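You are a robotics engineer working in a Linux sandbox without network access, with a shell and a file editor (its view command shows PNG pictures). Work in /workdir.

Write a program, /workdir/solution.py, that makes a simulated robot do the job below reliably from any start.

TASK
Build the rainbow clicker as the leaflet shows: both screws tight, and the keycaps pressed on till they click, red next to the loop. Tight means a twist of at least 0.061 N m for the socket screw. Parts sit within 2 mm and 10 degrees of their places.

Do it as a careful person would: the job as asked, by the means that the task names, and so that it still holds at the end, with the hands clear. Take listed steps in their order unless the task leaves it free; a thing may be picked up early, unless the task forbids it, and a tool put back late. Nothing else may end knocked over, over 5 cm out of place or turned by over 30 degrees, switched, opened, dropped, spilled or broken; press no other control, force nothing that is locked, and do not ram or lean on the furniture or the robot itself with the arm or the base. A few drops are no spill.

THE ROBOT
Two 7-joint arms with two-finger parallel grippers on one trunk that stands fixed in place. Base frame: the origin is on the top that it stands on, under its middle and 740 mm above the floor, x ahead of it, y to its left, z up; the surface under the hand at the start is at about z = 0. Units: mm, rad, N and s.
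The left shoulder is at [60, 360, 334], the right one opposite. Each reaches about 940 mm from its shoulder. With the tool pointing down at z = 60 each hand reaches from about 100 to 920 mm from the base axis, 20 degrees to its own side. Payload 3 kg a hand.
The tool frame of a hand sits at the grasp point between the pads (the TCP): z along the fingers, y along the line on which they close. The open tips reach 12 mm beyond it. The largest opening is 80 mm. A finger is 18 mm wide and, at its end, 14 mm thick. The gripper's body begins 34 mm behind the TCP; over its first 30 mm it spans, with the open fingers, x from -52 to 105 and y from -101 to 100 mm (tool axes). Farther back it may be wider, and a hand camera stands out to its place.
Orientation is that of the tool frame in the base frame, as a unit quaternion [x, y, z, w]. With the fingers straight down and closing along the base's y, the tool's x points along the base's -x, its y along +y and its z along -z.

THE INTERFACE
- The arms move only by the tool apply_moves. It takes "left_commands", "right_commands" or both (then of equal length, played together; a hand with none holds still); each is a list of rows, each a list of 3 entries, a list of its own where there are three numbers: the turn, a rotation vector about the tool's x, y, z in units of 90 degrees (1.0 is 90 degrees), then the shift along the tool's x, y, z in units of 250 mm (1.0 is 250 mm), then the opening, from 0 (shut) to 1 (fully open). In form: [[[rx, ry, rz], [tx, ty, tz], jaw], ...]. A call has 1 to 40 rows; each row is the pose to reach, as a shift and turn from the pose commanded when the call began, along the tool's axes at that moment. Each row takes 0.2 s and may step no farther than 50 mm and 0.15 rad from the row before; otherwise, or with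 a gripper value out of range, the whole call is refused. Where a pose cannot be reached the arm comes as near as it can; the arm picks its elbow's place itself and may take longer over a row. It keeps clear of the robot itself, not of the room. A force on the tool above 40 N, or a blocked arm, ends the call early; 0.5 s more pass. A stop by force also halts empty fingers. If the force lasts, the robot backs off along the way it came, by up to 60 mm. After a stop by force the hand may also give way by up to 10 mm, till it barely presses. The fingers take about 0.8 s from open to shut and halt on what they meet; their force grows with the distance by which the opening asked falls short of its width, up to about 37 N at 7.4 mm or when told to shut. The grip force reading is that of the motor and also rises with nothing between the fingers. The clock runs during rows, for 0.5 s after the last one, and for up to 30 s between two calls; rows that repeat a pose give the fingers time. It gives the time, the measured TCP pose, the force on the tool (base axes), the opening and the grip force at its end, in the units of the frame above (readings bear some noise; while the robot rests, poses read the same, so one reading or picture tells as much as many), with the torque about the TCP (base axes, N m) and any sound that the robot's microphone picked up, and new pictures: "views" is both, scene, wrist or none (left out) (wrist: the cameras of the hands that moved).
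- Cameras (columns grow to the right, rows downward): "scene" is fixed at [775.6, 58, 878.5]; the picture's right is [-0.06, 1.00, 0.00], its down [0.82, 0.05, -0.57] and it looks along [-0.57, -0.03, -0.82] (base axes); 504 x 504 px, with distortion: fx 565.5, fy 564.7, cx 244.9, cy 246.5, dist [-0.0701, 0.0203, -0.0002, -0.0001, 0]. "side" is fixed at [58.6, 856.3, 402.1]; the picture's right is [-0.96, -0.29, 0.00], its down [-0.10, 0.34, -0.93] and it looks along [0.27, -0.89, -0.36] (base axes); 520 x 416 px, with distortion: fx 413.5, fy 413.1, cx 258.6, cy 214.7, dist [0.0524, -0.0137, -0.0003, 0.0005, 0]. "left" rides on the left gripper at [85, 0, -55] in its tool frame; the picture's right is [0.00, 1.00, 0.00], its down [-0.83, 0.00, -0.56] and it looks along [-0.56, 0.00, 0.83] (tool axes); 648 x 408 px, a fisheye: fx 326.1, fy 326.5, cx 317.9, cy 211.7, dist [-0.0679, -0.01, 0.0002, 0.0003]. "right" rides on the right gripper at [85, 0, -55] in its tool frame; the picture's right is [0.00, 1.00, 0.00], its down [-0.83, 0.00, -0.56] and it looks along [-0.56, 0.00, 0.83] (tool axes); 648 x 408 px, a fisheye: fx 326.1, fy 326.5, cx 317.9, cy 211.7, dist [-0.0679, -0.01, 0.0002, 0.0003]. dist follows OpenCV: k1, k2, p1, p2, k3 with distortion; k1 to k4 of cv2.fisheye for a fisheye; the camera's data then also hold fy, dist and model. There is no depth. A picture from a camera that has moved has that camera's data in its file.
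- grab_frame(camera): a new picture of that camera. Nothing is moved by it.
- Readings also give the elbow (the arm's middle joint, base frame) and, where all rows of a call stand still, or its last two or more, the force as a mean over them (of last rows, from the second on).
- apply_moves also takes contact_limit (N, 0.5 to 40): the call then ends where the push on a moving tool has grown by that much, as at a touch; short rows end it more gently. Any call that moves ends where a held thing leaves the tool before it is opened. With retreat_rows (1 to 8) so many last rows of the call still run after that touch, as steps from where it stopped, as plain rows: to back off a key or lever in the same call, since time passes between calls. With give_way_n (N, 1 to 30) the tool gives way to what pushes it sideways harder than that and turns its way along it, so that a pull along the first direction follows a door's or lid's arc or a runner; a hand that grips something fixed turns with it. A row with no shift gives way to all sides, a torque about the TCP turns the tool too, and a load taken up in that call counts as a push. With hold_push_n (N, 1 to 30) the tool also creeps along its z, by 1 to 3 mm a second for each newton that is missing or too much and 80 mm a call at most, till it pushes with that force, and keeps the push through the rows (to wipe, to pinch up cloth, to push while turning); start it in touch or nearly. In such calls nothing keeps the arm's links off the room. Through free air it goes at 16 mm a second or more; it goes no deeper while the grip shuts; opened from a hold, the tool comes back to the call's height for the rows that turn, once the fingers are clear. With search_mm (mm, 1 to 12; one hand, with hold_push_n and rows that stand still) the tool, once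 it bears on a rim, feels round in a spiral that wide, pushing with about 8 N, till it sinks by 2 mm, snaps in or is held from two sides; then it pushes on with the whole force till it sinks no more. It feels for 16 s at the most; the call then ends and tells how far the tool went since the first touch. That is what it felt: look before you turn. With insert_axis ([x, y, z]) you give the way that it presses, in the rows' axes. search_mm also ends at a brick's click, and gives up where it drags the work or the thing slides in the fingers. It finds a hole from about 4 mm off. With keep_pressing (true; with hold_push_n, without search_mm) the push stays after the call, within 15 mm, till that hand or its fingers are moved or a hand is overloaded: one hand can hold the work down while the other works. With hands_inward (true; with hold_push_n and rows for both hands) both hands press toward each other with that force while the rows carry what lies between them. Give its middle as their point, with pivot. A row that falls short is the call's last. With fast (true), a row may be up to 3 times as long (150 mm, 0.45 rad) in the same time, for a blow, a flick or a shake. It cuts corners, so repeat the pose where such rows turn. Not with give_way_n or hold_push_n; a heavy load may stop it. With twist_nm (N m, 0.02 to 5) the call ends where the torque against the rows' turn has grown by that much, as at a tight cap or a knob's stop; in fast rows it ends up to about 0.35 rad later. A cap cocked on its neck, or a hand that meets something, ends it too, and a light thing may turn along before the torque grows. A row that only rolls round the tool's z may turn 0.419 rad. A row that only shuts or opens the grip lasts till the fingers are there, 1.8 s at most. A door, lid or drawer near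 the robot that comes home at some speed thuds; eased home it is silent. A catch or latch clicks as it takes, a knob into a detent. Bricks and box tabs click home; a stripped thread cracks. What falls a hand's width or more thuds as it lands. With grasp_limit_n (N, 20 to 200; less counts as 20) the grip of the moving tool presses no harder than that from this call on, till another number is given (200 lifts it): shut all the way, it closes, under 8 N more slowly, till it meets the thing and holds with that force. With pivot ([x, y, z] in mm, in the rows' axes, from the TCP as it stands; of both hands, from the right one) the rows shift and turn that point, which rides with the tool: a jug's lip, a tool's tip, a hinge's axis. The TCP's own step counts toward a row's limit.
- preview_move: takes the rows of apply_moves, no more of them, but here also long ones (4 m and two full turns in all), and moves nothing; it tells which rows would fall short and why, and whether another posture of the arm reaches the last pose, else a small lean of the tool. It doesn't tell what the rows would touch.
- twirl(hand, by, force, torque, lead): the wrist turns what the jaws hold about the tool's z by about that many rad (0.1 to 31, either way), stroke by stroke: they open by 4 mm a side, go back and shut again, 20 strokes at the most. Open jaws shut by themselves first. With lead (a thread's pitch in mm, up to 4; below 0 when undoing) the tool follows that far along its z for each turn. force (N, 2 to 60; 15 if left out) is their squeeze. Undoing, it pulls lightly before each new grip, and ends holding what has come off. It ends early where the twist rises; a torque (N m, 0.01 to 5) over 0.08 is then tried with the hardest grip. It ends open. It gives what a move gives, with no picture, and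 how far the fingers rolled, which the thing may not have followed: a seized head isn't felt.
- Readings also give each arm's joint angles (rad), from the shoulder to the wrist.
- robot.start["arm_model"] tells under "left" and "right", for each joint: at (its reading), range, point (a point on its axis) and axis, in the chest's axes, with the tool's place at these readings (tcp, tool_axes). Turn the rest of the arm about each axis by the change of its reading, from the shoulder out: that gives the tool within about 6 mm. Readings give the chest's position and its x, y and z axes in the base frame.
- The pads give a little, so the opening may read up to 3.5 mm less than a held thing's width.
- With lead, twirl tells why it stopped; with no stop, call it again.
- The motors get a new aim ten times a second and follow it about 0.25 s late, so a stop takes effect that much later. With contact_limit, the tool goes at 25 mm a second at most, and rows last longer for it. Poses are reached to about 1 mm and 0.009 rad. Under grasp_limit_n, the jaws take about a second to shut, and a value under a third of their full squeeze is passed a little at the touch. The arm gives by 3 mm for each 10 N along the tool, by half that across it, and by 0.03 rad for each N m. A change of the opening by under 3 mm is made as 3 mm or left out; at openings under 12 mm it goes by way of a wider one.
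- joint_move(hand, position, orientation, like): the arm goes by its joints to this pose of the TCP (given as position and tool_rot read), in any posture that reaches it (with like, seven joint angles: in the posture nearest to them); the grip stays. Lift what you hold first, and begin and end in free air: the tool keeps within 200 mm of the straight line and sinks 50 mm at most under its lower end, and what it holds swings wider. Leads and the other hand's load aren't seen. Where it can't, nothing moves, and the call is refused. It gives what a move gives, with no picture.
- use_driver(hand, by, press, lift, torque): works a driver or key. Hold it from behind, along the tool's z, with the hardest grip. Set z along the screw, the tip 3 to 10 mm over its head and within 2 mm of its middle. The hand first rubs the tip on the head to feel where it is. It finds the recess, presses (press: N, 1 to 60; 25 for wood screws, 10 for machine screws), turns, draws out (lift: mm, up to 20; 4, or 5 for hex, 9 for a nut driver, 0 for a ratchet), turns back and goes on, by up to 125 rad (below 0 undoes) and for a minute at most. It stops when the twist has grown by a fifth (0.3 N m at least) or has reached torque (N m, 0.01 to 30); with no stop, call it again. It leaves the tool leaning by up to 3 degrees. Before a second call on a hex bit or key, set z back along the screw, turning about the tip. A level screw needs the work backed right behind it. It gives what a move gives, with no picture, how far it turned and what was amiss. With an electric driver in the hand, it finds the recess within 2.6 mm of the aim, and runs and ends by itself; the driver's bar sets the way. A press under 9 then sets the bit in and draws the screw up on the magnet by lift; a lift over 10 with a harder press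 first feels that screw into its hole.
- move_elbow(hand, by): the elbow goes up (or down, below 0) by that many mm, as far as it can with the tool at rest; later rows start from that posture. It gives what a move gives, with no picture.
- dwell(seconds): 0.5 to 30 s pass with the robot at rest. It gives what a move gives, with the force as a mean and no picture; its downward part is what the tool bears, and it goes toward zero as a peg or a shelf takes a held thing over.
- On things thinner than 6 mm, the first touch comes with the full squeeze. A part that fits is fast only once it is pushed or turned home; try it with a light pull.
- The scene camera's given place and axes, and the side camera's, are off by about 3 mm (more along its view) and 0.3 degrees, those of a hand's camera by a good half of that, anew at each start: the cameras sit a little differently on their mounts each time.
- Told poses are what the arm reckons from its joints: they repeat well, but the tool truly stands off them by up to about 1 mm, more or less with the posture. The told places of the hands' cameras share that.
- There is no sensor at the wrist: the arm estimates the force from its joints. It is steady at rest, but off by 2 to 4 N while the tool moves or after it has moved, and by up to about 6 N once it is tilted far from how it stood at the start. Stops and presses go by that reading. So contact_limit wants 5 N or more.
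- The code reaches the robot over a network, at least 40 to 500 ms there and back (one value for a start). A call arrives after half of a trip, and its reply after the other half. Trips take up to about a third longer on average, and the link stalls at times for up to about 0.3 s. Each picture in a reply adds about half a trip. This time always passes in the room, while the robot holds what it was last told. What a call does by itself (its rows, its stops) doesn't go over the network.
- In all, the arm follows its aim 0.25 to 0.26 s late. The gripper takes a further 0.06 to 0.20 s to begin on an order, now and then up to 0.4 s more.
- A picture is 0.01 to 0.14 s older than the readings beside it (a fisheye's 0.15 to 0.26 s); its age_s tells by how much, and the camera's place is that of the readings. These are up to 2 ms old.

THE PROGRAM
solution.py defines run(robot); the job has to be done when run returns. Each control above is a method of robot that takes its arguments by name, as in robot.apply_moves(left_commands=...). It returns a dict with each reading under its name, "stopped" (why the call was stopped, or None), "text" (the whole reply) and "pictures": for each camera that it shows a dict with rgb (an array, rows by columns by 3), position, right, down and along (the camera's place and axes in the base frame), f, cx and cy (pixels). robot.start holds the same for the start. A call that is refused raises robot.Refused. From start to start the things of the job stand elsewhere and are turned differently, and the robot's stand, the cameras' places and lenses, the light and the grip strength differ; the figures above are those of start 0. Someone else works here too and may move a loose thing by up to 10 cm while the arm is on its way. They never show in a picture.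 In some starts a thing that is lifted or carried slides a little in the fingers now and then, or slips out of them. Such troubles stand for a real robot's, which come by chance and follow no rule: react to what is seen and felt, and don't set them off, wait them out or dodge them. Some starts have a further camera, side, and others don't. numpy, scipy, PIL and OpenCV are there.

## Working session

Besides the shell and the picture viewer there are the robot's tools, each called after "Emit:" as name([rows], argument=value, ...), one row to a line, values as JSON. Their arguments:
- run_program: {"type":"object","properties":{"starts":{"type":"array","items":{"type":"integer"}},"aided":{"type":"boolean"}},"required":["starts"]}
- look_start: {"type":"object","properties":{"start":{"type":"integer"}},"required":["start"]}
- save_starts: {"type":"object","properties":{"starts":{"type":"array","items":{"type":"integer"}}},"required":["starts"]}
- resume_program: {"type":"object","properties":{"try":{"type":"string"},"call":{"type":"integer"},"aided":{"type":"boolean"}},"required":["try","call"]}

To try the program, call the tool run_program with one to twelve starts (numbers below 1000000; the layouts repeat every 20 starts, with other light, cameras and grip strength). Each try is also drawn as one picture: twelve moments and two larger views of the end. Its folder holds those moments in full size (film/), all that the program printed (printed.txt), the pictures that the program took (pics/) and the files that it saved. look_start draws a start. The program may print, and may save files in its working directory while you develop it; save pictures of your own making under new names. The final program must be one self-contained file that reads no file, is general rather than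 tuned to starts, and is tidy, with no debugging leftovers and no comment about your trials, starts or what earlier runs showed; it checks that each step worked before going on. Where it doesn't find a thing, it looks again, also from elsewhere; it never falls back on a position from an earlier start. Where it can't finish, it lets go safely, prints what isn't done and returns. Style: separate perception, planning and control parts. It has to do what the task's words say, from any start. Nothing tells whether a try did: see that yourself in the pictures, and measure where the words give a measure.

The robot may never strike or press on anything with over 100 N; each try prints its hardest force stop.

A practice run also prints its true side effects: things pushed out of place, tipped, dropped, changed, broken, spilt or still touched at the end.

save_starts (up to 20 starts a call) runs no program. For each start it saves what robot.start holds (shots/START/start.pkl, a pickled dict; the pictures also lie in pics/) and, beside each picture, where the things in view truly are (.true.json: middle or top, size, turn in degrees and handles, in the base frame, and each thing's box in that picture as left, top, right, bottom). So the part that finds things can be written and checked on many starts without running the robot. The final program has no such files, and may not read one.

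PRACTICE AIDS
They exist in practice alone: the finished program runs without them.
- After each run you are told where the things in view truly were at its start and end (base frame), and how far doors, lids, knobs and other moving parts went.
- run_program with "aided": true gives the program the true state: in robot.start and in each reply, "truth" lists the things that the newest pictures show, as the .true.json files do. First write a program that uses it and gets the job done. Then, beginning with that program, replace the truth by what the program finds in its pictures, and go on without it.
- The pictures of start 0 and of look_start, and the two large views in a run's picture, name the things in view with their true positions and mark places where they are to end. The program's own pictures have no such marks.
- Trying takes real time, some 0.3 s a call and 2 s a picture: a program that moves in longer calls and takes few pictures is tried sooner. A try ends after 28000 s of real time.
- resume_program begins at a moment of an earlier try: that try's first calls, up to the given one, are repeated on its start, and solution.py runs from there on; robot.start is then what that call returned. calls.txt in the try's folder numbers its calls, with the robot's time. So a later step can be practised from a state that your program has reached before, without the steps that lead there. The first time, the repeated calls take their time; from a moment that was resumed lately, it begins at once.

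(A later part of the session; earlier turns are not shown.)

```bash
cd /workdir && wc src/*.py
```

```text
   161    688   5243 src/0_geometry.py
   352   2099  17473 src/1_perception.py
   140    860   6988 src/2_scene.py
   242   1738  13040 src/3_parts.py
   455   3009  23951 src/4_planning.py
   264   2021  15856 src/5_handling.py
   279   1296  12390 src/6_control.py
   155    867   8035 src/7_job.py
   398   1936  18416 src/8_steps.py
  2446  14514 121392 total
```

View /workdir/pics/a.png

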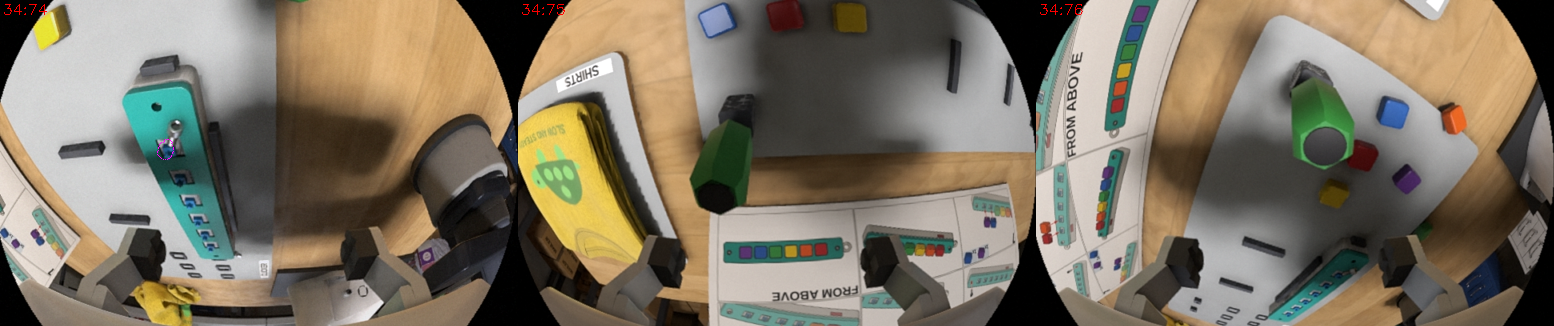

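```bash
cd /workdir && cat src/0_geometry.py src/1_perception.py
```

```text
"""Builds the rainbow clicker: six switches, the top plate, two screws and six keycaps.

The file has five parts: geometry, perception, planning, control and the job itself.
Lengths are in mm and angles in rad. A part's own frame has its z along its axis, pointing up when
the part is built in. The kit's frame lies on the mat under the middle of the case, with x along
the case and y toward the top plate's rest.
"""
import heapq
import itertools
from contextlib import suppress
from dataclasses import dataclass
from functools import cached_property, lru_cache, partial

import cv2
import numpy as np
from scipy.spatial.transform import Rotation

# ======================================================================================
# Geometry
# ======================================================================================

DEG = np.pi / 180
UP = np.array([0.0, 0.0, 1.0])
HANDS = ("left", "right")
FINGERTIP = 11.8
CAMERA_PLACE = np.array([85.0, 0.0, -55.0])
norm = np.linalg.norm


def unit(vector):
    return vector / (norm(vector, axis=-1, keepdims=True) + 1e-12)


def cross(a, b):
    return a[..., [1, 2, 0]] * b[..., [2, 0, 1]] - a[..., [2, 0, 1]] * b[..., [1, 2, 0]]


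def wrap(angle, period=2 * np.pi):
    return (angle + period / 2) % period - period / 2


def ramp(value, zero, one):
    return np.clip((value - zero) / (one - zero), 0, 1)


def lattice(*axes):
    """All combinations of the given coordinates, one point to a row."""
    return np.stack(np.meshgrid(*axes, indexing="ij"), -1).reshape(-1, len(axes)).astype(float)


def strides(start, end, longest):
    """Evenly spaced values after a start, up to an end."""
    return np.linspace(start, end, int(abs(end - start) / longest) + 2)[1:]


def turn(vector):
    """The rotation matrix of a rotation vector."""
    return cv2.Rodrigues(np.array(vector, float))[0]


def turn_vector(matrix):
    return Rotation.from_matrix(matrix).as_rotvec()


def swing(start, end):
    """The rotation vector of the least turn that takes one direction to another."""
    axis = cross(start, end)
    return unit(axis) * np.arctan2(norm(axis), start @ end)


def leaning(heading, tilt=0.0, spin=0.0):
    """Axes whose z leans from the vertical toward a heading."""
    return turn(UP * heading) @ turn([0, tilt, 0]) @ turn(UP * spin)


def tool_axes(yaw, tilt=0.0):
    """Axes of a hand pointing down. At yaw 0 its camera is on the robot's side; tilt raises it."""
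    return turn(UP * yaw) @ np.diag([-1.0, 1.0, -1.0]) @ turn([0, tilt, 0])


class Pose:
    """A place p and axes R. Calling it takes points from its own frame to the outer one."""

    def __init__(self, p=(0, 0, 0), R=np.eye(3)):
        self.p, self.R = np.array(p, float), R

    def __call__(self, points):
        return np.asarray(points, float) @ self.R.T + self.p

    def __matmul__(self, other):
        return Pose(self(other.p), self.R @ other.R)

    @property
    def inverse(self):
        return Pose(-self.p @ self.R, self.R.T)

    @property
    def tilt(self):
        return np.arccos(np.clip(self.R[2, 2], -1, 1))

    @property
    def yaw(self):
        return np.arctan2(self.R[1, 0], self.R[0, 0])

    def shifted(self, shift):
        return Pose(self.p + shift, self.R)

    def nudged(self, twist):
        """The pose after a shift and a turn (six numbers) along and about its own axes."""
        return self @ Pose(twist[:3], turn(twist[3:]))

    def twist_to(self, other):
        step = self.inverse @ other
        return np.r_[step.p, turn_vector(step.R)]

    def levelled(self):
        return Pose(self.p, leaning(self.yaw))


class Box:
    """A box between two corners in a frame, with room of `margin` kept all round it."""

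    def __init__(self, frame, low, high, margin=0.0):
        self.pose = frame @ Pose(np.add(low, high) / 2)
        self.half = np.abs(np.subtract(high, low)) / 2
        self.margin = margin

    def moved(self, frame):
        return Box(frame @ self.pose, -self.half, self.half, self.margin)

    def points(self, count=2, margin=0.0):
        return self.pose(lattice(*[np.linspace(-1, 1, count)] * 3) * (self.half + margin))

    def distance(self, points):
        outside = np.maximum(np.abs(self.pose.inverse(points)) - self.half, 0)
        return norm(outside, axis=-1) - self.margin

    def hides(self, eye, points):
        """Whether the box lies on the lines of sight from the eye to the points."""
        start = self.pose.inverse(eye)
        way = self.pose.inverse(points) - start + 1e-9
        half = self.half + self.margin
        near, far = (-half - start) / way, (half - start) / way
        enter, leave = np.minimum(near, far).max(-1), np.maximum(near, far).min(-1)
        return (enter < leave) & (enter < 1) & (leave > 0)


def finger_boxes(tool, opening):
    boxes = []
    for side in (-1, 1):
        inner = side * opening / 2
        boxes += [Box(tool, (-9, inner, -8), (9, inner + side * 14, FINGERTIP)),
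                  Box(tool, (-10, inner + side * 5, -19), (10, inner + side * 21, -2)),
                  Box(tool, (-10.5, inner + side * 5, -33), (10.5, inner + side * 27, -13))]
    return boxes


def palm_box(tool):
    return Box(tool, (-19, -101, -62), (19, 101, -32), 1)


# ======================================================================================
# Perception: pictures
# ======================================================================================

CAP_COLOURS = ("red", "orange", "yellow", "green", "blue", "purple")
# Lowest and highest hue (degrees) and least saturation of each paint under white light.
PAINTS = {
    "red": (-20, 7, 0.3), "orange": (9, 24, 0.45), "yellow": (40, 66, 0.32),
    "green": (100, 148, 0.25), "blue": (200, 240, 0.3), "purple": (252, 305, 0.22),
    "teal": (158, 187, 0.25), "stem": (194, 226, 0.33), "wood": (24, 40, 0.24), "handle": (72, 150, 0.3),
}
EDGE_DIRECTIONS = 8
NO_SHIFT = np.zeros((1, 3))


class View:
    """One picture of a hand's fisheye camera."""

    def __init__(self, picture, hand, tool, opening):
        left, _, right = np.linalg.svd(np.column_stack([picture[k] for k in ("right", "down", "along")]))
        self.told = Pose(picture["position"], left @ right)
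        self.picture, self.hand, self.tool, self.opening = picture, hand, tool, opening
        self.focal = np.array([picture["f"], picture["fy"]])
        self.centre = np.array([picture["cx"], picture["cy"]])
        self.bend = np.r_[picture["dist"][::-1], 1.0]
        self.correct(np.zeros(6), np.ones(3))

    def correct(self, mount, gains):
        """Starts afresh from the picture, with the camera's true mount and its white balance."""
        for name in ("smooth", "edges"):
            vars(self).pop(name, None)
        self.camera, self.gains, self.maps = self.told.nudged(mount), np.float32(gains), {}
        self.clear = np.zeros(self.picture["rgb"].shape[:2], np.uint8)
        cv2.circle(self.clear, [int(c) for c in self.centre], int(0.95 * self.focal[0]), 1, -1)
        self.clear[:3] = self.clear[-3:] = 0
        self.cover(finger_boxes(self.tool, self.opening))
        rim = self.project(self.tool(lattice([21], np.linspace(-110, 110, 23), [-31])))
        cv2.fillPoly(self.clear, [np.int32(np.vstack([rim, rim[::-1] + [0, 300]]))], 0)

    def cover(self, boxes):
        """Rules out the pixels that these boxes take up."""
        self.clear = self.uncovered(boxes)

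    def uncovered(self, boxes):
        """The clear pixels that these boxes do not take up."""
        mask = self.clear.copy()
        for box in boxes:
            points = box.points(3 if box.half.max() < 30 else 9, box.margin)
            points = points[unit(points - self.camera.p) @ self.camera.R[:, 2] > 0.1]
            if len(points):
                cv2.fillConvexPoly(mask, cv2.convexHull(np.int32(np.round(self.project(points)))), 0)
        return mask

    def project(self, points):
        local = (np.asarray(points, float) - self.camera.p) @ self.camera.R
        radius = np.hypot(local[..., 0], local[..., 1]) + 1e-12
        angle = np.arctan2(radius, local[..., 2])
        scale = angle * np.polyval(self.bend, np.minimum(angle, 1.5) ** 2) / radius
        return local[..., :2] * scale[..., None] * self.focal + self.centre

    def rays(self, pixels):
        flat = (np.asarray(pixels, float) - self.centre) / self.focal
        angle = bent = norm(flat, axis=-1, keepdims=True) + 1e-12
        for _ in range(8):
            angle = bent / np.polyval(self.bend, angle ** 2)
        return np.concatenate([flat / bent * np.sin(angle), np.cos(angle)], -1) @ self.camera.R.T

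    def hit(self, pixels, height):
        rays = self.rays(pixels)
        return self.camera.p + rays * (height - self.camera.p[2]) / np.minimum(rays[..., 2:], -1e-3)

    def scale(self, point):
        """Pixels to the millimetre at a point."""
        return self.focal[0] / norm(point - self.camera.p, axis=-1)

    def sample(self, image, pixels):
        flat = np.float32(pixels).reshape(-1, 2)
        rows = np.resize(flat, (len(flat) // 1024 + 1, 1024, 2))
        values = cv2.remap(image, rows, None, cv2.INTER_LINEAR).reshape(-1, *image.shape[2:])
        return values[:len(flat)].reshape(np.shape(pixels)[:-1] + image.shape[2:])

    def read(self, image, points):
        return self.sample(image, self.project(points))

    def sees(self, points):
        return self.read(self.clear, points) > 0

    @property
    def rgb(self):
        return np.float32(self.picture["rgb"] * self.gains)

    @cached_property
    def smooth(self):
        return cv2.GaussianBlur(self.rgb, (0, 0), 0.8)

    def glitter(self):
        """How surely each pixel lies in fine detail that is more than grain and runs more than one way."""
        light = cv2.GaussianBlur(self.smooth, (0, 0), 2)
        detail = (self.smooth - light) / (light.mean(2, keepdims=True) + 25)
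        dx, dy = cv2.Sobel(detail, -1, 1, 0) / 8, cv2.Sobel(detail, -1, 0, 1) / 8
        xx, yy, xy = (cv2.GaussianBlur((a * b).sum(2), (0, 0), 2) for a, b in ((dx, dx), (dy, dy), (dx, dy)))
        weakest = np.sqrt(np.maximum(0, 0.47 * (xx + yy) - np.hypot((xx - yy) / 2, xy)))
        grain = np.median(weakest[self.clear > 0]) + 0.001
        return ramp(weakest, 1.1 * grain, 2.8 * grain)

    def tint(self, name):
        """How surely each pixel shows a paint, from 0 to 1."""
        hue, saturation, value = cv2.split(cv2.cvtColor(self.smooth, cv2.COLOR_RGB2HSV))
        if name == "black":
            backdrop = cv2.medianBlur(np.uint8(np.minimum(value, 254)), 81)
            return ramp(value / (backdrop + 1), 0.62, 0.38) * ramp(saturation, 0.6, 0.4)
        if name == "plain":
            return ramp(saturation, 0.42, 0.22)
        if name == "grey":
            return self.tint("plain") * (1 - self.paint("black"))
        if name == "steel":
            return 0.35 + 0.45 * self.glitter()
        low, high, least = PAINTS[name]
        beyond = np.abs(wrap(hue - (low + high) / 2, 360)) - (high - low) / 2
        return ramp(beyond, 2, -2) * ramp(saturation, least - 0.07, least + 0.07) * ramp(saturation * value, 5, 11)

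    def paint(self, name):
        """The tint of the clear pixels, kept for the next time."""
        if name not in self.maps:
            self.maps[name] = np.float32(self.tint(name) * self.clear)
        return self.maps[name]

    @cached_property
    def edges(self):
        """For each direction across an edge, how surely each pixel lies on such an edge."""
        light = cv2.GaussianBlur(self.smooth.mean(2), (0, 0), 4) + 25
        dx, dy = (cv2.Sobel(self.smooth, -1, *order) / 8 / light[..., None] for order in ((1, 0), (0, 1)))
        angles = np.arange(EDGE_DIRECTIONS) * np.pi / EDGE_DIRECTIONS
        slope = np.array([norm(dx * np.float32(np.cos(a)) + dy * np.float32(np.sin(a)), axis=2) for a in angles])
        along = np.roll(slope, EDGE_DIRECTIONS // 2, 0)
        return np.float16((slope - along) / (slope + along + 0.07) * self.clear)


# ======================================================================================
# Perception: shapes and how they are fitted to pictures
# ======================================================================================

def ring(radius, z, sides=16, x=0.0):
    angles = np.arange(sides) * 2 * np.pi / sides
    return np.c_[x + radius * np.cos(angles), radius * np.sin(angles), np.full(sides, z)]


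def hexagon(radius, z):
    return ring(radius, z, 6)[:, [1, 0, 2]]


def oblong(length, width, z, corner=0.0, x=0.0):
    signs = np.array([(1, 1), (-1, 1), (-1, -1), (1, -1)])
    angles = (np.arange(4)[:, None] + (np.linspace(0, 1, 4) if corner else 0)) * np.pi / 2
    arcs = corner * np.stack([np.cos(angles), np.sin(angles)], -1)
    flat = ((signs * (np.array([length, width]) / 2 - corner))[:, None] + arcs).reshape(-1, 2)
    return np.c_[flat + [x, 0], np.full(len(flat), z)]


def square(side, z, corner=0.0, x=0.0):
    return oblong(side, side, z, corner, x)


def walk(loop, pitch):
    """Evenly spaced points on a closed line, and its direction at each."""
    steps = np.roll(loop, -1, 0) - loop
    ends = np.cumsum(norm(steps, axis=1))
    at = np.arange(pitch / 2, ends[-1], pitch)
    index = np.searchsorted(ends, at)
    directions = unit(steps)[index]
    return loop[index] + steps[index] - directions * (ends[index] - at)[:, None], directions


def depth_inside(hull, pixels):
    """How far pixels lie within a convex polygon; below 0 outside."""
    steps = unit(np.roll(hull, -1, 0) - hull)
    inward = np.c_[-steps[:, 1], steps[:, 0]]
    return (pixels @ inward.T - (hull * inward).sum(1)).min(1)


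def edge_layers(normals):
    """Which of a view's edge maps goes with each direction across a line."""
    return np.int32(np.round(np.arctan2(normals[:, 1], normals[:, 0]) / np.pi * EDGE_DIRECTIONS)) % EDGE_DIRECTIONS


class Shape:
    """Convex painted solids, in stacks that stand along x, and lines that show on faces turned up."""

    def __init__(self, solids=(), marks=(), pitch=1.5):
        self.solids = [(paint, np.vstack(loops)) for paint, *loops in solids]
        self.marks = [np.vstack(x) for x in zip(*(walk(loop, pitch) for loop in marks))]
        self.pitch = pitch

    def hulls(self, view, pose):
        """Each solid's paint, outline in its own frame and outline in pixels, nearest first."""
        eye = pose.inverse(view.camera.p)

        def remoteness(solid):
            low, high = solid[1].min(0), solid[1].max(0)
            aside = np.inf if high[0] - low[0] > 50 else abs(round((low[0] + high[0]) / 2) - eye[0])
            return aside, max(low[2] - eye[2], eye[2] - high[2])

        hulls = []
        for paint, corners in sorted(self.solids, key=remoteness):
            pixels = view.project(pose(corners))
            order = cv2.convexHull(np.float32(pixels), returnPoints=False)[:, 0]
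            hulls.append((paint, corners[order], pixels[order]))
        return hulls

    def lines(self, view, pose, hulls):
        """The lines that show: paint within, own points, pixels and outward normals of each."""
        found = [(paint, *walk(loop, self.pitch), hulls[:index] + [h for h in hulls[index + 1:] if h[0] == paint])
                 for index, (paint, loop, _) in enumerate(hulls)]
        if self.marks and pose.inverse(view.camera.p)[2] > self.marks[0][:, 2].max():
            found.append((None, *self.marks, [h for h in hulls if h[1][:, 2].max() > self.marks[0][0, 2] + 0.3]))
        for paint, points, directions, nearer in found:
            pixels = view.project(pose(points))
            for _, _, hull in nearer:
                shown = depth_inside(hull, pixels) < 0.1
                points, directions, pixels = points[shown], directions[shown], pixels[shown]
            if len(points):
                along = unit(view.project(pose(points + 0.1 * directions)) - pixels)
                yield paint, points, pixels, np.c_[along[:, 1], -along[:, 0]]

    def agreement(self, view, pose, shifts=NO_SHIFT):
        """How well the picture bears out the shape at this pose, for each of some small shifts."""
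        height, width = view.clear.shape
        moves = np.int32(np.round(view.project(pose.p + shifts) - view.project(pose.p))) @ [1, width]

        def total(image, pixels, layer=0):
            index = np.int32(np.round(pixels)) @ [1, width] + layer * height * width
            return image.ravel().take(index[:, None] + moves, mode="clip").sum(0, dtype=float)

        hulls = self.hulls(view, pose)
        edge = length = fill = area = 0
        for _, _, pixels, normals in self.lines(view, pose, hulls):
            edge += total(view.edges, pixels, edge_layers(normals))
            length += 0.7 * total(view.clear, pixels) + 0.3 * len(pixels)
        if hulls:
            every = np.vstack([hull for _, _, hull in hulls])
            step = self.pitch * view.scale(pose.p)
            grid = lattice(*[np.arange(low, high, step) for low, high in zip(every.min(0), every.max(0))])
            for paint, _, hull in hulls:
                within = depth_inside(hull, grid) > 0
                fill += total(view.paint(paint), grid[within]) - 0.6 * total(view.clear, grid[within])
                area += within.sum()
                grid = grid[~within]
        return edge / (length + 1e-9) + fill / (area + 1e-9)

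    def misfit(self, view, pose, reach):
        """Finds the picture's edges within `reach` pixels of the shape's lines.

        Gives the matched points, the pixels that each moves per mm along the base's axes, the
        pixels that it has to move, and how many points were in sight.
        """
        steps = np.arange(-reach - 2, reach + 2.01, 0.5)
        terms, in_sight = [], 0
        for paint, points, pixels, normals in self.lines(view, pose, self.hulls(view, pose)):
            scan = pixels[:, None] + normals[:, None] * steps[:, None]
            aside = (normals[:, ::-1] * [1, -1])[:, None]
            colour = sum(view.sample(view.smooth, scan + k * aside) for k in (-1, 0, 1)) / 3
            slope = norm(colour[:, 4:-2] - colour[:, 2:-4], axis=2) / (colour.mean((1, 2))[:, None] + 25)
            before, here, after = slope[:, :-2], slope[:, 1:-1], slope[:, 2:]
            merit = np.sqrt(here) * (here >= before) * (here >= after) * (here > 0.045)
            merit *= np.exp(-0.5 * (steps[4:-4] / reach) ** 2)
            if paint in PAINTS:
                sure = view.sample(view.paint(paint), scan)
                merit *= ramp(sure[:, :-8] - sure[:, 8:], 0.1, 0.7)
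            elif paint == "black":
                merit *= colour[:, 5:-3].sum(2) > colour[:, 3:-5].sum(2)
            best = np.arange(len(points)), merit.argmax(1)
            peak = (before[best] - after[best]) / (before[best] - 2 * here[best] + after[best] - 1e-9)
            offset = steps[4:-4][best[1]] + 0.25 * np.clip(peak, -1, 1)
            shown = view.sample(view.clear, scan[:, 1:-1]).all(1)
            in_sight += shown.sum()
            world = pose(points)
            gain = ((view.project(world[:, None] + 0.1 * np.eye(3)) - pixels[:, None]) * normals[:, None]).sum(2)
            terms.append(np.c_[world, gain * 10, offset][shown & (merit[best] > 0)])
        terms = np.vstack(terms + [np.zeros((0, 7))])
        return terms[:, :3], terms[:, 3:6], terms[:, 6], in_sight


def twist_gains(frame, points, gains):
    """How edge points move in a picture when a frame that carries them is nudged."""
    return np.c_[gains @ frame.R, cross(points - frame.p, gains) @ frame.R]


def robust_weights(offsets, reach):
    return 1 / (1 + (offsets / max(0.5, reach / 3)) ** 2)


# How far a pose may be drawn along and about the base's axes.
FREE = (3, 3, 3, 0.3, 0.3, 0.3)
LEVEL = (3, 3, 0.01, 1e-4, 1e-4, 0.3)


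def align(views, shape, pose, slack=FREE, reaches=(3, 3, 2, 2, 1.5), axes=np.eye(3)):
    """Draws a pose onto the edges in the views. `slack` is how far it may be off along and about `axes`."""
    stiffness, moved = np.diag(1 / np.square(slack)), np.zeros(6)
    for reach in reaches:
        frame = Pose(pose.p, axes)
        matrix, pull = stiffness.copy(), -stiffness @ moved
        for view in views:
            points, gains, offsets, _ = shape.misfit(view, pose, reach)
            rows = twist_gains(frame, points, gains)
            weighted = rows.T * robust_weights(offsets, reach)
            matrix += weighted @ rows
            pull += weighted @ offsets
        twist = np.linalg.solve(matrix, pull)
        pose, moved = frame.nudged(twist) @ frame.inverse @ pose, moved + twist
    return pose


def edge_share(views, shape, pose):
    """The share of the shape's lines in sight that lie on an edge of the picture."""
    misfits = [shape.misfit(view, pose, 2) for view in views]
    return sum((np.abs(m[2]) < 1).sum() for m in misfits) / max(8, sum(m[3] for m in misfits))


def agreement(views, shape, pose, shifts=NO_SHIFT):
    return np.mean([shape.agreement(view, pose, shifts) for view in views], 0)


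def search(views, shape, poses, shifts, keep=1):
    """The best few of the poses, each moved by the shift that suits it best."""
    ranked = []
    for pose in poses:
        scores = agreement(views, shape, pose, shifts)
        ranked.append((scores.max(), pose.shifted(shifts[scores.argmax()])))
    return [pose for _, pose in sorted(ranked, key=lambda entry: -entry[0])[:keep]]


def sweep(views, shape, pose, span=12.0):
    """Slides a level shape by up to `span`, and turns it a little, to where its lines lie best on edges."""
    for step, count in ((1.5, int(span / 1.5)), (0.5, 3)):
        across = step * np.arange(-count, count + 1)
        trials = lattice(across, across, step / 100 * np.arange(-4, 5))
        merits = -1e-3 * norm(trials, axis=1)
        for view in views:
            lines = list(shape.lines(view, pose, shape.hulls(view, pose)))
            points, normals = (np.vstack([line[k] for line in lines]) for k in (1, 3))
            size = 1 + 2 * int(step * view.scale(pose(points)).max() / 2 + 0.3)
            edges = np.array([cv2.dilate(layer, np.ones((size, size))) for layer in np.float32(view.edges)]) * view.clear
            for batch in np.array_split(np.arange(len(trials)), 9):
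                moved = points + trials[batch, None] * [1, 1, 0] + trials[batch, None, 2:] * cross(UP, points)
                pixels = np.clip(np.int32(np.round(view.project(pose(moved)))), 0, np.array(edges.shape[:0:-1]) - 1)
                merits[batch] += edges[edge_layers(normals), pixels[..., 1], pixels[..., 0]] @ view.scale(pose(points))
        x, y, angle = trials[merits.argmax()]
        pose = pose.nudged([x, y, 0, 0, 0, angle])
    return pose
```

```bash
cd /workdir && cat src/2_scene.py src/3_parts.py
```

```text
# ======================================================================================
# Perception: the kit and what stands round it
# ======================================================================================

MAT_THICKNESS = 8.0
CASE_HEIGHT = 16.0
PLATE_REST = np.array([0.0, 90.0, 15.0])
PLATE_SEAT = 7.5
POCKETS = 26.0 * (np.arange(6) - 2.5)
SCREW_HOLES = (-94.0, 94.0)
HOLDER_PLACE = np.array([235.0, 135.0, 0.0])
HOLDER_HEIGHT = 34.0


def plate_shape(top=0.0, solids=()):
    slab = "teal", oblong(208, 38, top - 6, 5), oblong(208, 38, top - 0.6, 5), oblong(207, 37, top, 4.5)
    marks = [square(14.6, top, x=x) for x in POCKETS] + [ring(2.55, top, x=x) for x in SCREW_HOLES]
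    return Shape([slab, *solids], marks, pitch=2)


def case_shape(solids=()):
    marks = [square(14.3, 0, x=x) for x in POCKETS] + [ring(2.3, 1.5, x=x) for x in SCREW_HOLES]
    pads = [oblong(16, 34, 1.5, 3, x) for x in SCREW_HOLES]
    return Shape(solids, marks + pads + [oblong(208, 38, 0, 5)], pitch=2)


PLATE = plate_shape()
LOOP = Shape(marks=[ring(9.3, -0.5), ring(4.3, -0.5)])
HOLDER = Shape([("black", square(22, 0, 3), square(22, HOLDER_HEIGHT, 3))], [ring(2.3, HOLDER_HEIGHT)], pitch=1)


def consensus(views, paint, points):
    """How surely the views that see each point show the paint there, and how many see it."""
    count = sum(view.sees(points) for view in views)
    return sum(view.read(view.paint(paint), points) for view in views) / np.maximum(count, 1), count


def spot_plate(views, height):
    """The rough pose of the top plate, or None."""
    xs, ys = np.arange(0, 650, 2.0), np.arange(-550, 550, 2.0)
    sure, _ = consensus(views, "teal", lattice(xs, ys, [height]))
    mask = np.uint8(sure.reshape(len(xs), len(ys)).T > 0.45)
    mask = cv2.morphologyEx(mask, cv2.MORPH_CLOSE, np.ones((3, 3)))
    found = []
    for contour in cv2.findContours(mask, cv2.RETR_EXTERNAL, cv2.CHAIN_APPROX_SIMPLE)[0]:
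        centre, (length, width), angle = cv2.minAreaRect(np.float32(contour * 2 + [xs[0], ys[0]]))
        if length < width:
            length, width, angle = width, length, angle + 90
        error = np.hypot(length - 208, 2 * (width - 38))
        found.append((error, Pose([*centre, height], leaning(angle * DEG % np.pi - np.pi))))
    error, pose = min(found, key=lambda entry: entry[0], default=(np.inf, None))
    return pose if error < 40 else None


def calibrate(views, shapes, poses, height_slack):
    """Fits level things, whose heights may be off by so much, and the cameras' mounts to all views together.

    Gives the things' poses and, for each hand, the twist from its camera's told pose to the true one.
    """
    mount_at = {hand: 6 * (len(shapes) + index) for index, hand in enumerate(HANDS)}
    first_view = 6 * (len(shapes) + len(HANDS))
    slack = np.r_[np.tile([50, 50, height_slack, 1e-5, 1e-5, 1], len(shapes)),
                  np.tile([0.8] * 3 + [0.005] * 3, len(HANDS)),
                  np.tile([0.4] * 3 + [0.0005] * 3, len(views))]
    expected = np.zeros(len(slack))
    for view in views:
        expected[mount_at[view.hand]:][:3] = view.told.inverse(view.tool(CAMERA_PLACE))
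    state = expected.copy()
    for reach in (5, 4, 3, 3, 2, 2, 1.5, 1.5):
        matrix, pull = np.diag(1 / slack ** 2), (expected - state) / slack ** 2
        for number, view in enumerate(views):
            mount, sway = mount_at[view.hand], first_view + 6 * number
            view.camera = view.told.nudged(state[mount:][:6] + state[sway:][:6])
            for index, shape in enumerate(shapes):
                pose = poses[index].nudged(state[6 * index:][:6])
                points, gains, offsets, _ = shape.misfit(view, pose, reach)
                rows = np.zeros((len(offsets), len(state)))
                rows[:, 6 * index:6 * index + 6] = twist_gains(pose, points, gains)
                rows[:, mount:mount + 6] = rows[:, sway:sway + 6] = -twist_gains(view.camera, points, gains)
                weighted = rows.T * robust_weights(offsets, reach)
                matrix += weighted @ rows
                pull += weighted @ offsets
        state += np.linalg.solve(matrix, pull)
    return ([pose.nudged(state[6 * index:][:6]) for index, pose in enumerate(poses)],
            {hand: state[at:at + 6] for hand, at in mount_at.items()})


def loop_side(views, case):
    """The sign of the case's x at the end that has the loop."""
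    return max((-1, 1), key=lambda side: edge_share(views, LOOP, case @ Pose([111 * side, 0, 0])))


def white_balance(views, kit):
    """The gains that make the mat grey in these views."""
    points = kit(lattice(np.arange(-250, 251, 20), [-40, 35, 50, 160], [0]))
    colours = np.vstack([view.read(view.rgb, points)[view.sees(points)] for view in views])
    colours = colours[colours.max(1) <= max(245, np.percentile(colours.max(1), 20))] + 1
    return np.float32(1 / np.median(colours / colours.mean(1, keepdims=True), 0))


LEAFLET_WIDTH, LEAFLET_HEIGHT, LEAFLET_LEAN = 420.0, 305.0, 30 * DEG


def find_leaflet(views, kit):
    """The frame at the middle of the leaflet's foot, with z up along the sheet."""
    def border(inset):
        side = LEAFLET_WIDTH / 2 - inset
        return np.vstack([lattice([0], np.linspace(-200, 200, 21), [inset]),
                          lattice([0], [-side, side], np.linspace(10, 130, 7))])

    def contrast(trial):
        axes = np.array([leaning(yaw, LEAFLET_LEAN) for yaw in trial[:, 2]])
        places = np.c_[trial[:, :2], np.full(len(trial), kit.p[2] - MAT_THICKNESS)]
        outer, inner = (consensus(views, "wood", border(s * gap) @ axes.transpose(0, 2, 1) + places[:, None])
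                        for s in (-1, 1))
        return ((outer[0] - inner[0]) * (outer[1] > 0) * (inner[1] > 0)).mean(1)

    best = np.r_[kit([0, 270, 0])[:2], 0]
    for gap, counts, steps in ((10, (10, 10, 5), (10, 20, 0.07)), (4, (4, 6, 4), (3, 4, 0.015))):
        trials = best + lattice(*[np.arange(-n, n + 1) * step for n, step in zip(counts, steps)])
        best = trials[contrast(trials).argmax()]
    return Pose([*best[:2], kit.p[2] - MAT_THICKNESS], leaning(best[2], LEAFLET_LEAN))


def find_cloths(views, kit):
    """Boxes round the cloths that lie beside the mat."""
    table = kit.p[2] - MAT_THICKNESS
    xs, ys = np.arange(0, 700, 8.0), np.arange(-750, 750, 8.0)
    sure, count = consensus(views, "yellow", lattice(xs, ys, [table + 20, table + 30]))
    filled = ((sure > 0.7) & (count >= 2)).reshape(len(xs), len(ys), 2)
    mask = cv2.morphologyEx(np.uint8(filled.any(2).T), cv2.MORPH_OPEN, np.ones((3, 3)))
    boxes = []
    for contour in cv2.findContours(mask, cv2.RETR_EXTERNAL, cv2.CHAIN_APPROX_SIMPLE)[0]:
        if cv2.contourArea(contour) > 40:
            centre, size, angle = cv2.minAreaRect(np.float32(contour * 8 + [xs[0], ys[0]]))
            half = np.array(size) / 2
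            boxes.append(Box(Pose([*centre, 0], leaning(angle * DEG)), [*-half, table], [*half, table + 58], 3))
    return boxes


# ======================================================================================
# Perception: the loose parts
# ======================================================================================

@dataclass(eq=False)
class Kind:
    """What all parts of one sort share."""
    name: str
    shape: Shape
    cues: list  # what it is spotted by: a paint, the heights where that may lie, its size and its weight
    convincing: float  # the agreement with pictures from which it counts as found
    middle: np.ndarray
    waist: np.ndarray  # where it is gripped to be laid down elsewhere
    holds: list  # the poses in the hand in which it can be built in or used, the best first
    width: float  # across those holds
    faces: int  # how often it looks the same round its axis; 0 if it is round
    rests: tuple  # the tilts at which it lies on a level top, first the one to take it from
    leans: tuple = ()  # groups of tilts at which it may lean on something

    @cached_property
    def corners(self):
        return np.vstack([corners for _, corners in self.shape.solids])

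    def boxes(self, pose, margin=0.0):
        return [Box(pose, corners.min(0), corners.max(0), margin) for _, corners in self.shape.solids]

    def posed(self, place, axes):
        return Pose(place - axes @ self.middle, axes)

    def standing(self, pose, floor):
        """The pose moved up or down till the part touches a floor."""
        return pose.shifted(UP * (floor - pose(self.corners)[:, 2].min()))


def hanging(depth, tilts=(0,)):
    """The poses, in a hand at some tilts, of an upright part whose origin is that far below the grasp point."""
    return [Pose(UP * depth, tool_axes(0, tilt * DEG)).inverse for tilt in tilts]


SWITCH_BODY = [("black", square(11.6, 0), square(14, 1.2), square(14, 5))]
SWITCH_TOP = [("black", square(15.8, 5), square(15.8, 5.8)),
              ("grey", square(13.9, 5.8), square(13.9, 10.5), square(12, 11.6))]
SWITCH_STEM = [("stem", square(6.5, 11.6), square(6.5, 15.4)), ("stem", ring(2, 15.4, 8), ring(2, 18.6, 8))]
SWITCH = Kind(
    "switch", Shape(SWITCH_BODY + SWITCH_TOP + SWITCH_STEM, pitch=1.2),
    [("stem", (4, 9, 14), 7, 0.7), ("black", (4, 10), 15, 0.7)],
    convincing=0.3, middle=UP * 9.3, waist=UP * 8, holds=hanging(19.4) + hanging(20.6, (12, -12)),
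    width=13.9, faces=4, rests=(0, 100, 123), leans=((18, 36), (56, 114)))
SCREW = Kind(
    "screw", Shape([("steel", ring(2.3, 0), ring(2.3, 12)), ("steel", ring(4.05, 12), ring(4.05, 16.8))], pitch=1.0),
    [("steel", (4,), 12, 1)], convincing=0.25, middle=UP * 10, waist=UP * 14.4,
    holds=[Pose([4.0, 0, 10.1]) @ hold for hold in hanging(14.4, [50])], width=8.1, faces=0,
    rests=(80, 180), leans=((0, 20, 35, 50), (65, 80, 95), (110, 125, 140)))
CAPS = [Kind(
    f"{colour} keycap",
    Shape([(colour, square(21, 0, 2.8), square(21.8, 1, 2.8), square(21.1, 11.5, 2.8), square(19, 13, 2.3))],
          [square(20.2, 12.4, 2.5)]),
    [(colour, (8,), 22, 1)], convincing=0.45, middle=UP * 6.5, waist=UP * 7,
    holds=hanging(15) + hanging(16, (12, -12)), width=21.8, faces=4,
    rests=(0, 92), leans=((15, 28), (42, 60))) for colour in CAP_COLOURS]
TOP_PLATE = Kind(
    "top plate", PLATE, [("teal", (6, 15), 38, 1)], convincing=0.3, middle=UP * -3, waist=UP * -3, holds=hanging(6.5),
    width=38, faces=2, rests=(0,), leans=((0, 10),))
DRIVER = Kind(
    "screwdriver",
    Shape([("plain", ring(1.9, 0), ring(2.2, 43.7)), ("plain", ring(8.2, 104.6), ring(8.2, 105.3)),
           ("handle", hexagon(8.3, 43.7), hexagon(13.6, 53.7), hexagon(13.6, 99.3), hexagon(10.1, 104.6))]),
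    [("handle", (12,), 24, 1)], convincing=0.3, middle=UP * 75, waist=UP * 85, holds=hanging(85, (0, -20, -38)),
    width=24, faces=6, rests=(0, 90))
# How many small parts of each kind lie about, the easiest to tell first.
STOCK = {**dict.fromkeys(CAPS, 1), SWITCH: len(POCKETS), SCREW: len(SCREW_HOLES)}


@dataclass(eq=False)
class Part:
    """A part on the table, in a hand or built in."""
    kind: Kind
    pose: Pose
    backing: float = 0.0  # how many views show something like it there
    measured: bool = False
    flat: bool = False
    held: Pose = None  # its pose in the hand
    seat: Pose = None  # its pose in the case
    clicked: bool = False
    chances: int = 0  # how often it may still be tried in the hold that it is in

    @property
    def place(self):
        return self.pose(self.kind.middle)

    @property
    def ready(self):
        """Whether it lies so that it can be taken in the hold in which it is built in."""
        return self.kind is TOP_PLATE or (self.flat and abs(self.pose.tilt - self.kind.rests[0] * DEG) < 0.1)


def standing_out(kind, seat, surface):
    """The solids of a part in a seat, as far as they stand above a surface."""
    return [(paint, np.maximum(seat(corners), [-np.inf, -np.inf, surface]))
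            for paint, corners in kind.shape.solids if seat(corners)[:, 2].max() > surface + 0.5]


def clicker_shape(parts, surface):
    """What shows of the case and of those parts that are built in, in the case's frame."""
    solids = [solid for part in parts if part.seat for solid in standing_out(part.kind, part.seat, surface)]
    return plate_shape(surface, solids) if surface else case_shape(solids)


TABLE = ((-90, 640), (-570, 570))


def spots(views, paint, ground, heights, size, blinds):
    """How surely the views show a patch of a paint, of about that size, over each point of a 2 mm grid."""
    total = weight = 0.0
    for view in views:
        sure = view.glitter() if paint == "steel" else view.tint(paint)
        shown = np.float32(cv2.erode(view.uncovered(blinds), np.ones((7, 7) if paint == "steel" else (3, 3))))
        pixels = np.float32([view.project(ground + UP * height) for height in heights])
        nearness = np.float32(view.scale(ground) ** 0.5)
        total += nearness * view.sample(np.float32(sure) * shown, pixels)
        weight += nearness * view.sample(shown, pixels)
    sure = np.max([cv2.GaussianBlur(layer, (0, 0), size / 8) for layer in total / (weight + 0.05 * len(views))], 0)
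    return sure - cv2.morphologyEx(sure, cv2.MORPH_OPEN, np.ones((size // 2 + 9,) * 2))


def sightings(views, kind, world, around=(0, 0), span=1000):
    """Places on the table, up to a span from a point, that show something like the part, with how surely they do."""
    xs, ys = (np.arange(max(low, at - span), min(high, at + span), 2.0) for at, (low, high) in zip(around, TABLE))
    ground = lattice(xs, ys, [0]).reshape(len(xs), len(ys), 3)
    ground[..., 2] = world.floor(ground, [TOP_PLATE.boxes(plate.pose)[0] for plate in world.loose(TOP_PLATE)])
    sure = sum(share * spots(views, paint, ground, heights, size, world.blinds(kind, paint))
               for paint, heights, size, share in kind.cues)
    if any(paint not in PAINTS for paint, *_ in kind.cues):
        sure[np.any([box.distance(ground) < 15 for box in world.base_plates], 0)] *= 0.7
    peaks = (sure >= cv2.dilate(sure, np.ones((15, 15)))) & (sure > 0.2)
    return sorted(zip(ground[peaks] + UP * np.mean(kind.cues[0][1]), sure[peaks]), key=lambda entry: -entry[1])


def attitudes(kind, tilts, spun):
    """Axes for a part at some tilts (degrees), toward all headings and, if spun, all round its own axis."""
    period = 360 / kind.faces if kind.faces else 1
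    for tilt in tilts:
        if tilt % 180 == 0:
            angles = lattice([0], [tilt], np.arange(0, period, 11.25))
        elif spun and kind.faces:
            angles = lattice(np.arange(0, 360, 30), [tilt], np.arange(0, period, 22.5))
        else:
            angles = lattice(np.arange(0, 360, 15), [tilt], [0])
        yield from (leaning(*triple) for triple in angles * DEG)


def refit(views, kind, pose):
    """The pose of a part that should be about where it is expected, and how well the views bear it out."""
    if kind is TOP_PLATE:
        pose = align(views, PLATE, sweep(views, PLATE, pose), LEVEL)
        return pose, edge_share(views, PLATE, pose) - 0.2
    if kind is DRIVER and pose.tilt < 0.2:
        upright = Pose(pose(UP * 18), leaning(pose.yaw))
        leans = lattice(*[np.linspace(-0.06, 0.06, 7)] * 2, [-0.3, 0, 0.3])
        pose, = search(views, kind.shape, [upright @ Pose(R=turn(lean)) @ Pose(-UP * 18) for lean in leans], NO_SHIFT)
    pose = align(views, kind.shape, pose, LEVEL)
    return pose, agreement(views, kind.shape, pose)[0]


def along_sight(pose, eye, height):
    """A pose moved along the line of sight through its origin till that is at a height."""
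    return pose.shifted((pose.p - eye) * (height - pose.p[2]) / (pose.p[2] - eye[2]))


def fit_driver(view, expected):
    """The pose of the held screwdriver. One camera can hardly tell how far off it is, so that stays as expected."""
    fits = [align([view], DRIVER.shape, expected @ Pose(R=leaning(spin)), (8, 1, 8, 0.01, 0.1, 0.01),
                  (12, 10, 8, 6, 4, 3, 2, 2), view.tool.levelled().R) for spin in (0, 30 * DEG)]
    pose = max(fits, key=lambda fit: agreement([view], DRIVER.shape, fit)[0] - 0.02 * norm(fit.p - expected.p))
    if agreement([view], DRIVER.shape, pose)[0] < DRIVER.convincing:
        return None
    if norm(pose.p - expected.p) < 5 and norm(expected.twist_to(pose)[3:]) < 3.5 * DEG:
        return expected
    return along_sight(pose, view.camera.p, expected.p[2]) if abs(pose.p[2] - expected.p[2]) < 8 else pose


def fit_tip(view, pose):
    """The screwdriver's pose, shifted to where its key stands out against the top plate: across it, then along it."""
    red, green, _ = cv2.split(view.smooth)
    along, across, _ = view.tool.levelled().R.T
    steps = np.arange(-14, 14.01, 0.1)
    scans = view.read(view.smooth, pose(lattice([0], [0], np.arange(0, 18.0)))[:, None] + np.outer(steps, across))
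    edges = np.sqrt(norm(np.gradient(scans, axis=1), axis=2)).mean(0)
    pairs = np.max([np.roll(edges, half) * np.roll(edges, -half) for half in range(18, 24)], 0)
    pose = pose.shifted(across * steps[(pairs * (np.abs(steps) < 3.5)).argmax()])
    scan = view.read(green - red, pose.p + np.outer([-0.6, 0, 0.6], across)[:, None] + np.outer(steps, along)).mean(0)
    rises = scan[10:] - np.maximum.accumulate(scan)[:-10]
    return pose.shifted(along * (steps[rises.argmax() + 5] - 1.7))


def fit_hold(view, kind, held):
    """The pose of a part that was taken in a known hold, or None if it has left that hold."""
    expected = view.tool @ held
    draw = partial(align, [view], kind.shape, axes=view.tool.levelled().R)
    if kind is DRIVER:
        return fit_driver(view, expected)
    if kind is TOP_PLATE:
        pose = draw(sweep([view], PLATE, expected), (3, 1, 1, 0.02, 0.1, 0.02), (6, 4, 3, 2, 2, 1.5))
    else:
        pose = draw(expected, (1, 0.2, 1, 1e-3, 1e-3, 1e-3) if kind is SCREW else (3, 1, 0.01, 1e-4, 1e-4, 1e-4))
        if norm(pose.p - expected.p) > 2:
            return None
    glossy = kind in CAPS  # seen from so low, its top mirrors the room
    return pose if agreement([view], kind.shape, pose)[0] > (-0.05 if glossy else kind.convincing / 2) else None


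def fit_plate(views, floor):
    """The pose of the top plate wherever it has come to lie, and how well the views bear it out."""
    poses = filter(None, [spot_plate(views, floor + height) for height in (6, 10, 15, 22)])
    poses = [align(views, PLATE, sweep(views, PLATE, pose), FREE, (8, 6, 4, 3, 2, 2)) for pose in poses]
    return max([refit(views, TOP_PLATE, pose) for pose in poses], key=lambda fit: fit[1], default=(None, 0))


def fit_part(views, kind, place, world):
    """The pose of a part near a place, how well the views bear it out, and whether it lies flat."""
    if kind is TOP_PLATE:
        return *fit_plate(views, world.floor(place)), True
    shape, across = kind.shape, np.arange(-7.5, 7.6, kind.shape.pitch)
    fits = []
    for tilt, floor in lattice(kind.rests, np.unique(world.floor(place + ring(10, 0)))):
        poses = [kind.standing(kind.posed(place, axes), floor) for axes in attitudes(kind, [tilt], False)]
        for pose in search(views, shape, poses, lattice(across, across, [0]), keep=3):
            pose = align(views, shape, pose, LEVEL)
            flat = world.bears(kind, pose, floor)
            doubt = 0.1 * (not flat) + 0.04 * (tilt != kind.rests[0])
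            fits.append((pose, agreement(views, shape, pose)[0] - doubt, flat))
    if world.uneven(place) or max(fit[1] for fit in fits) < kind.convincing + 0.15:
        for tilts in kind.leans:
            poses = [kind.posed(place, axes) for axes in attitudes(kind, tilts, True)]
            poses = search(views, shape, poses, lattice(across, across, across[::2]), keep=8)
            for pose in search(views, shape, poses, lattice(*[np.arange(-1, 1.1, 0.5)] * 3), keep=2):
                pose = align(views, shape, pose)
                doubt = 0.06 if world.props(kind, pose) else 0.2
                fits.append((pose, agreement(views, shape, pose)[0] - doubt, False))
    return max(fits, key=lambda fit: fit[1])
```

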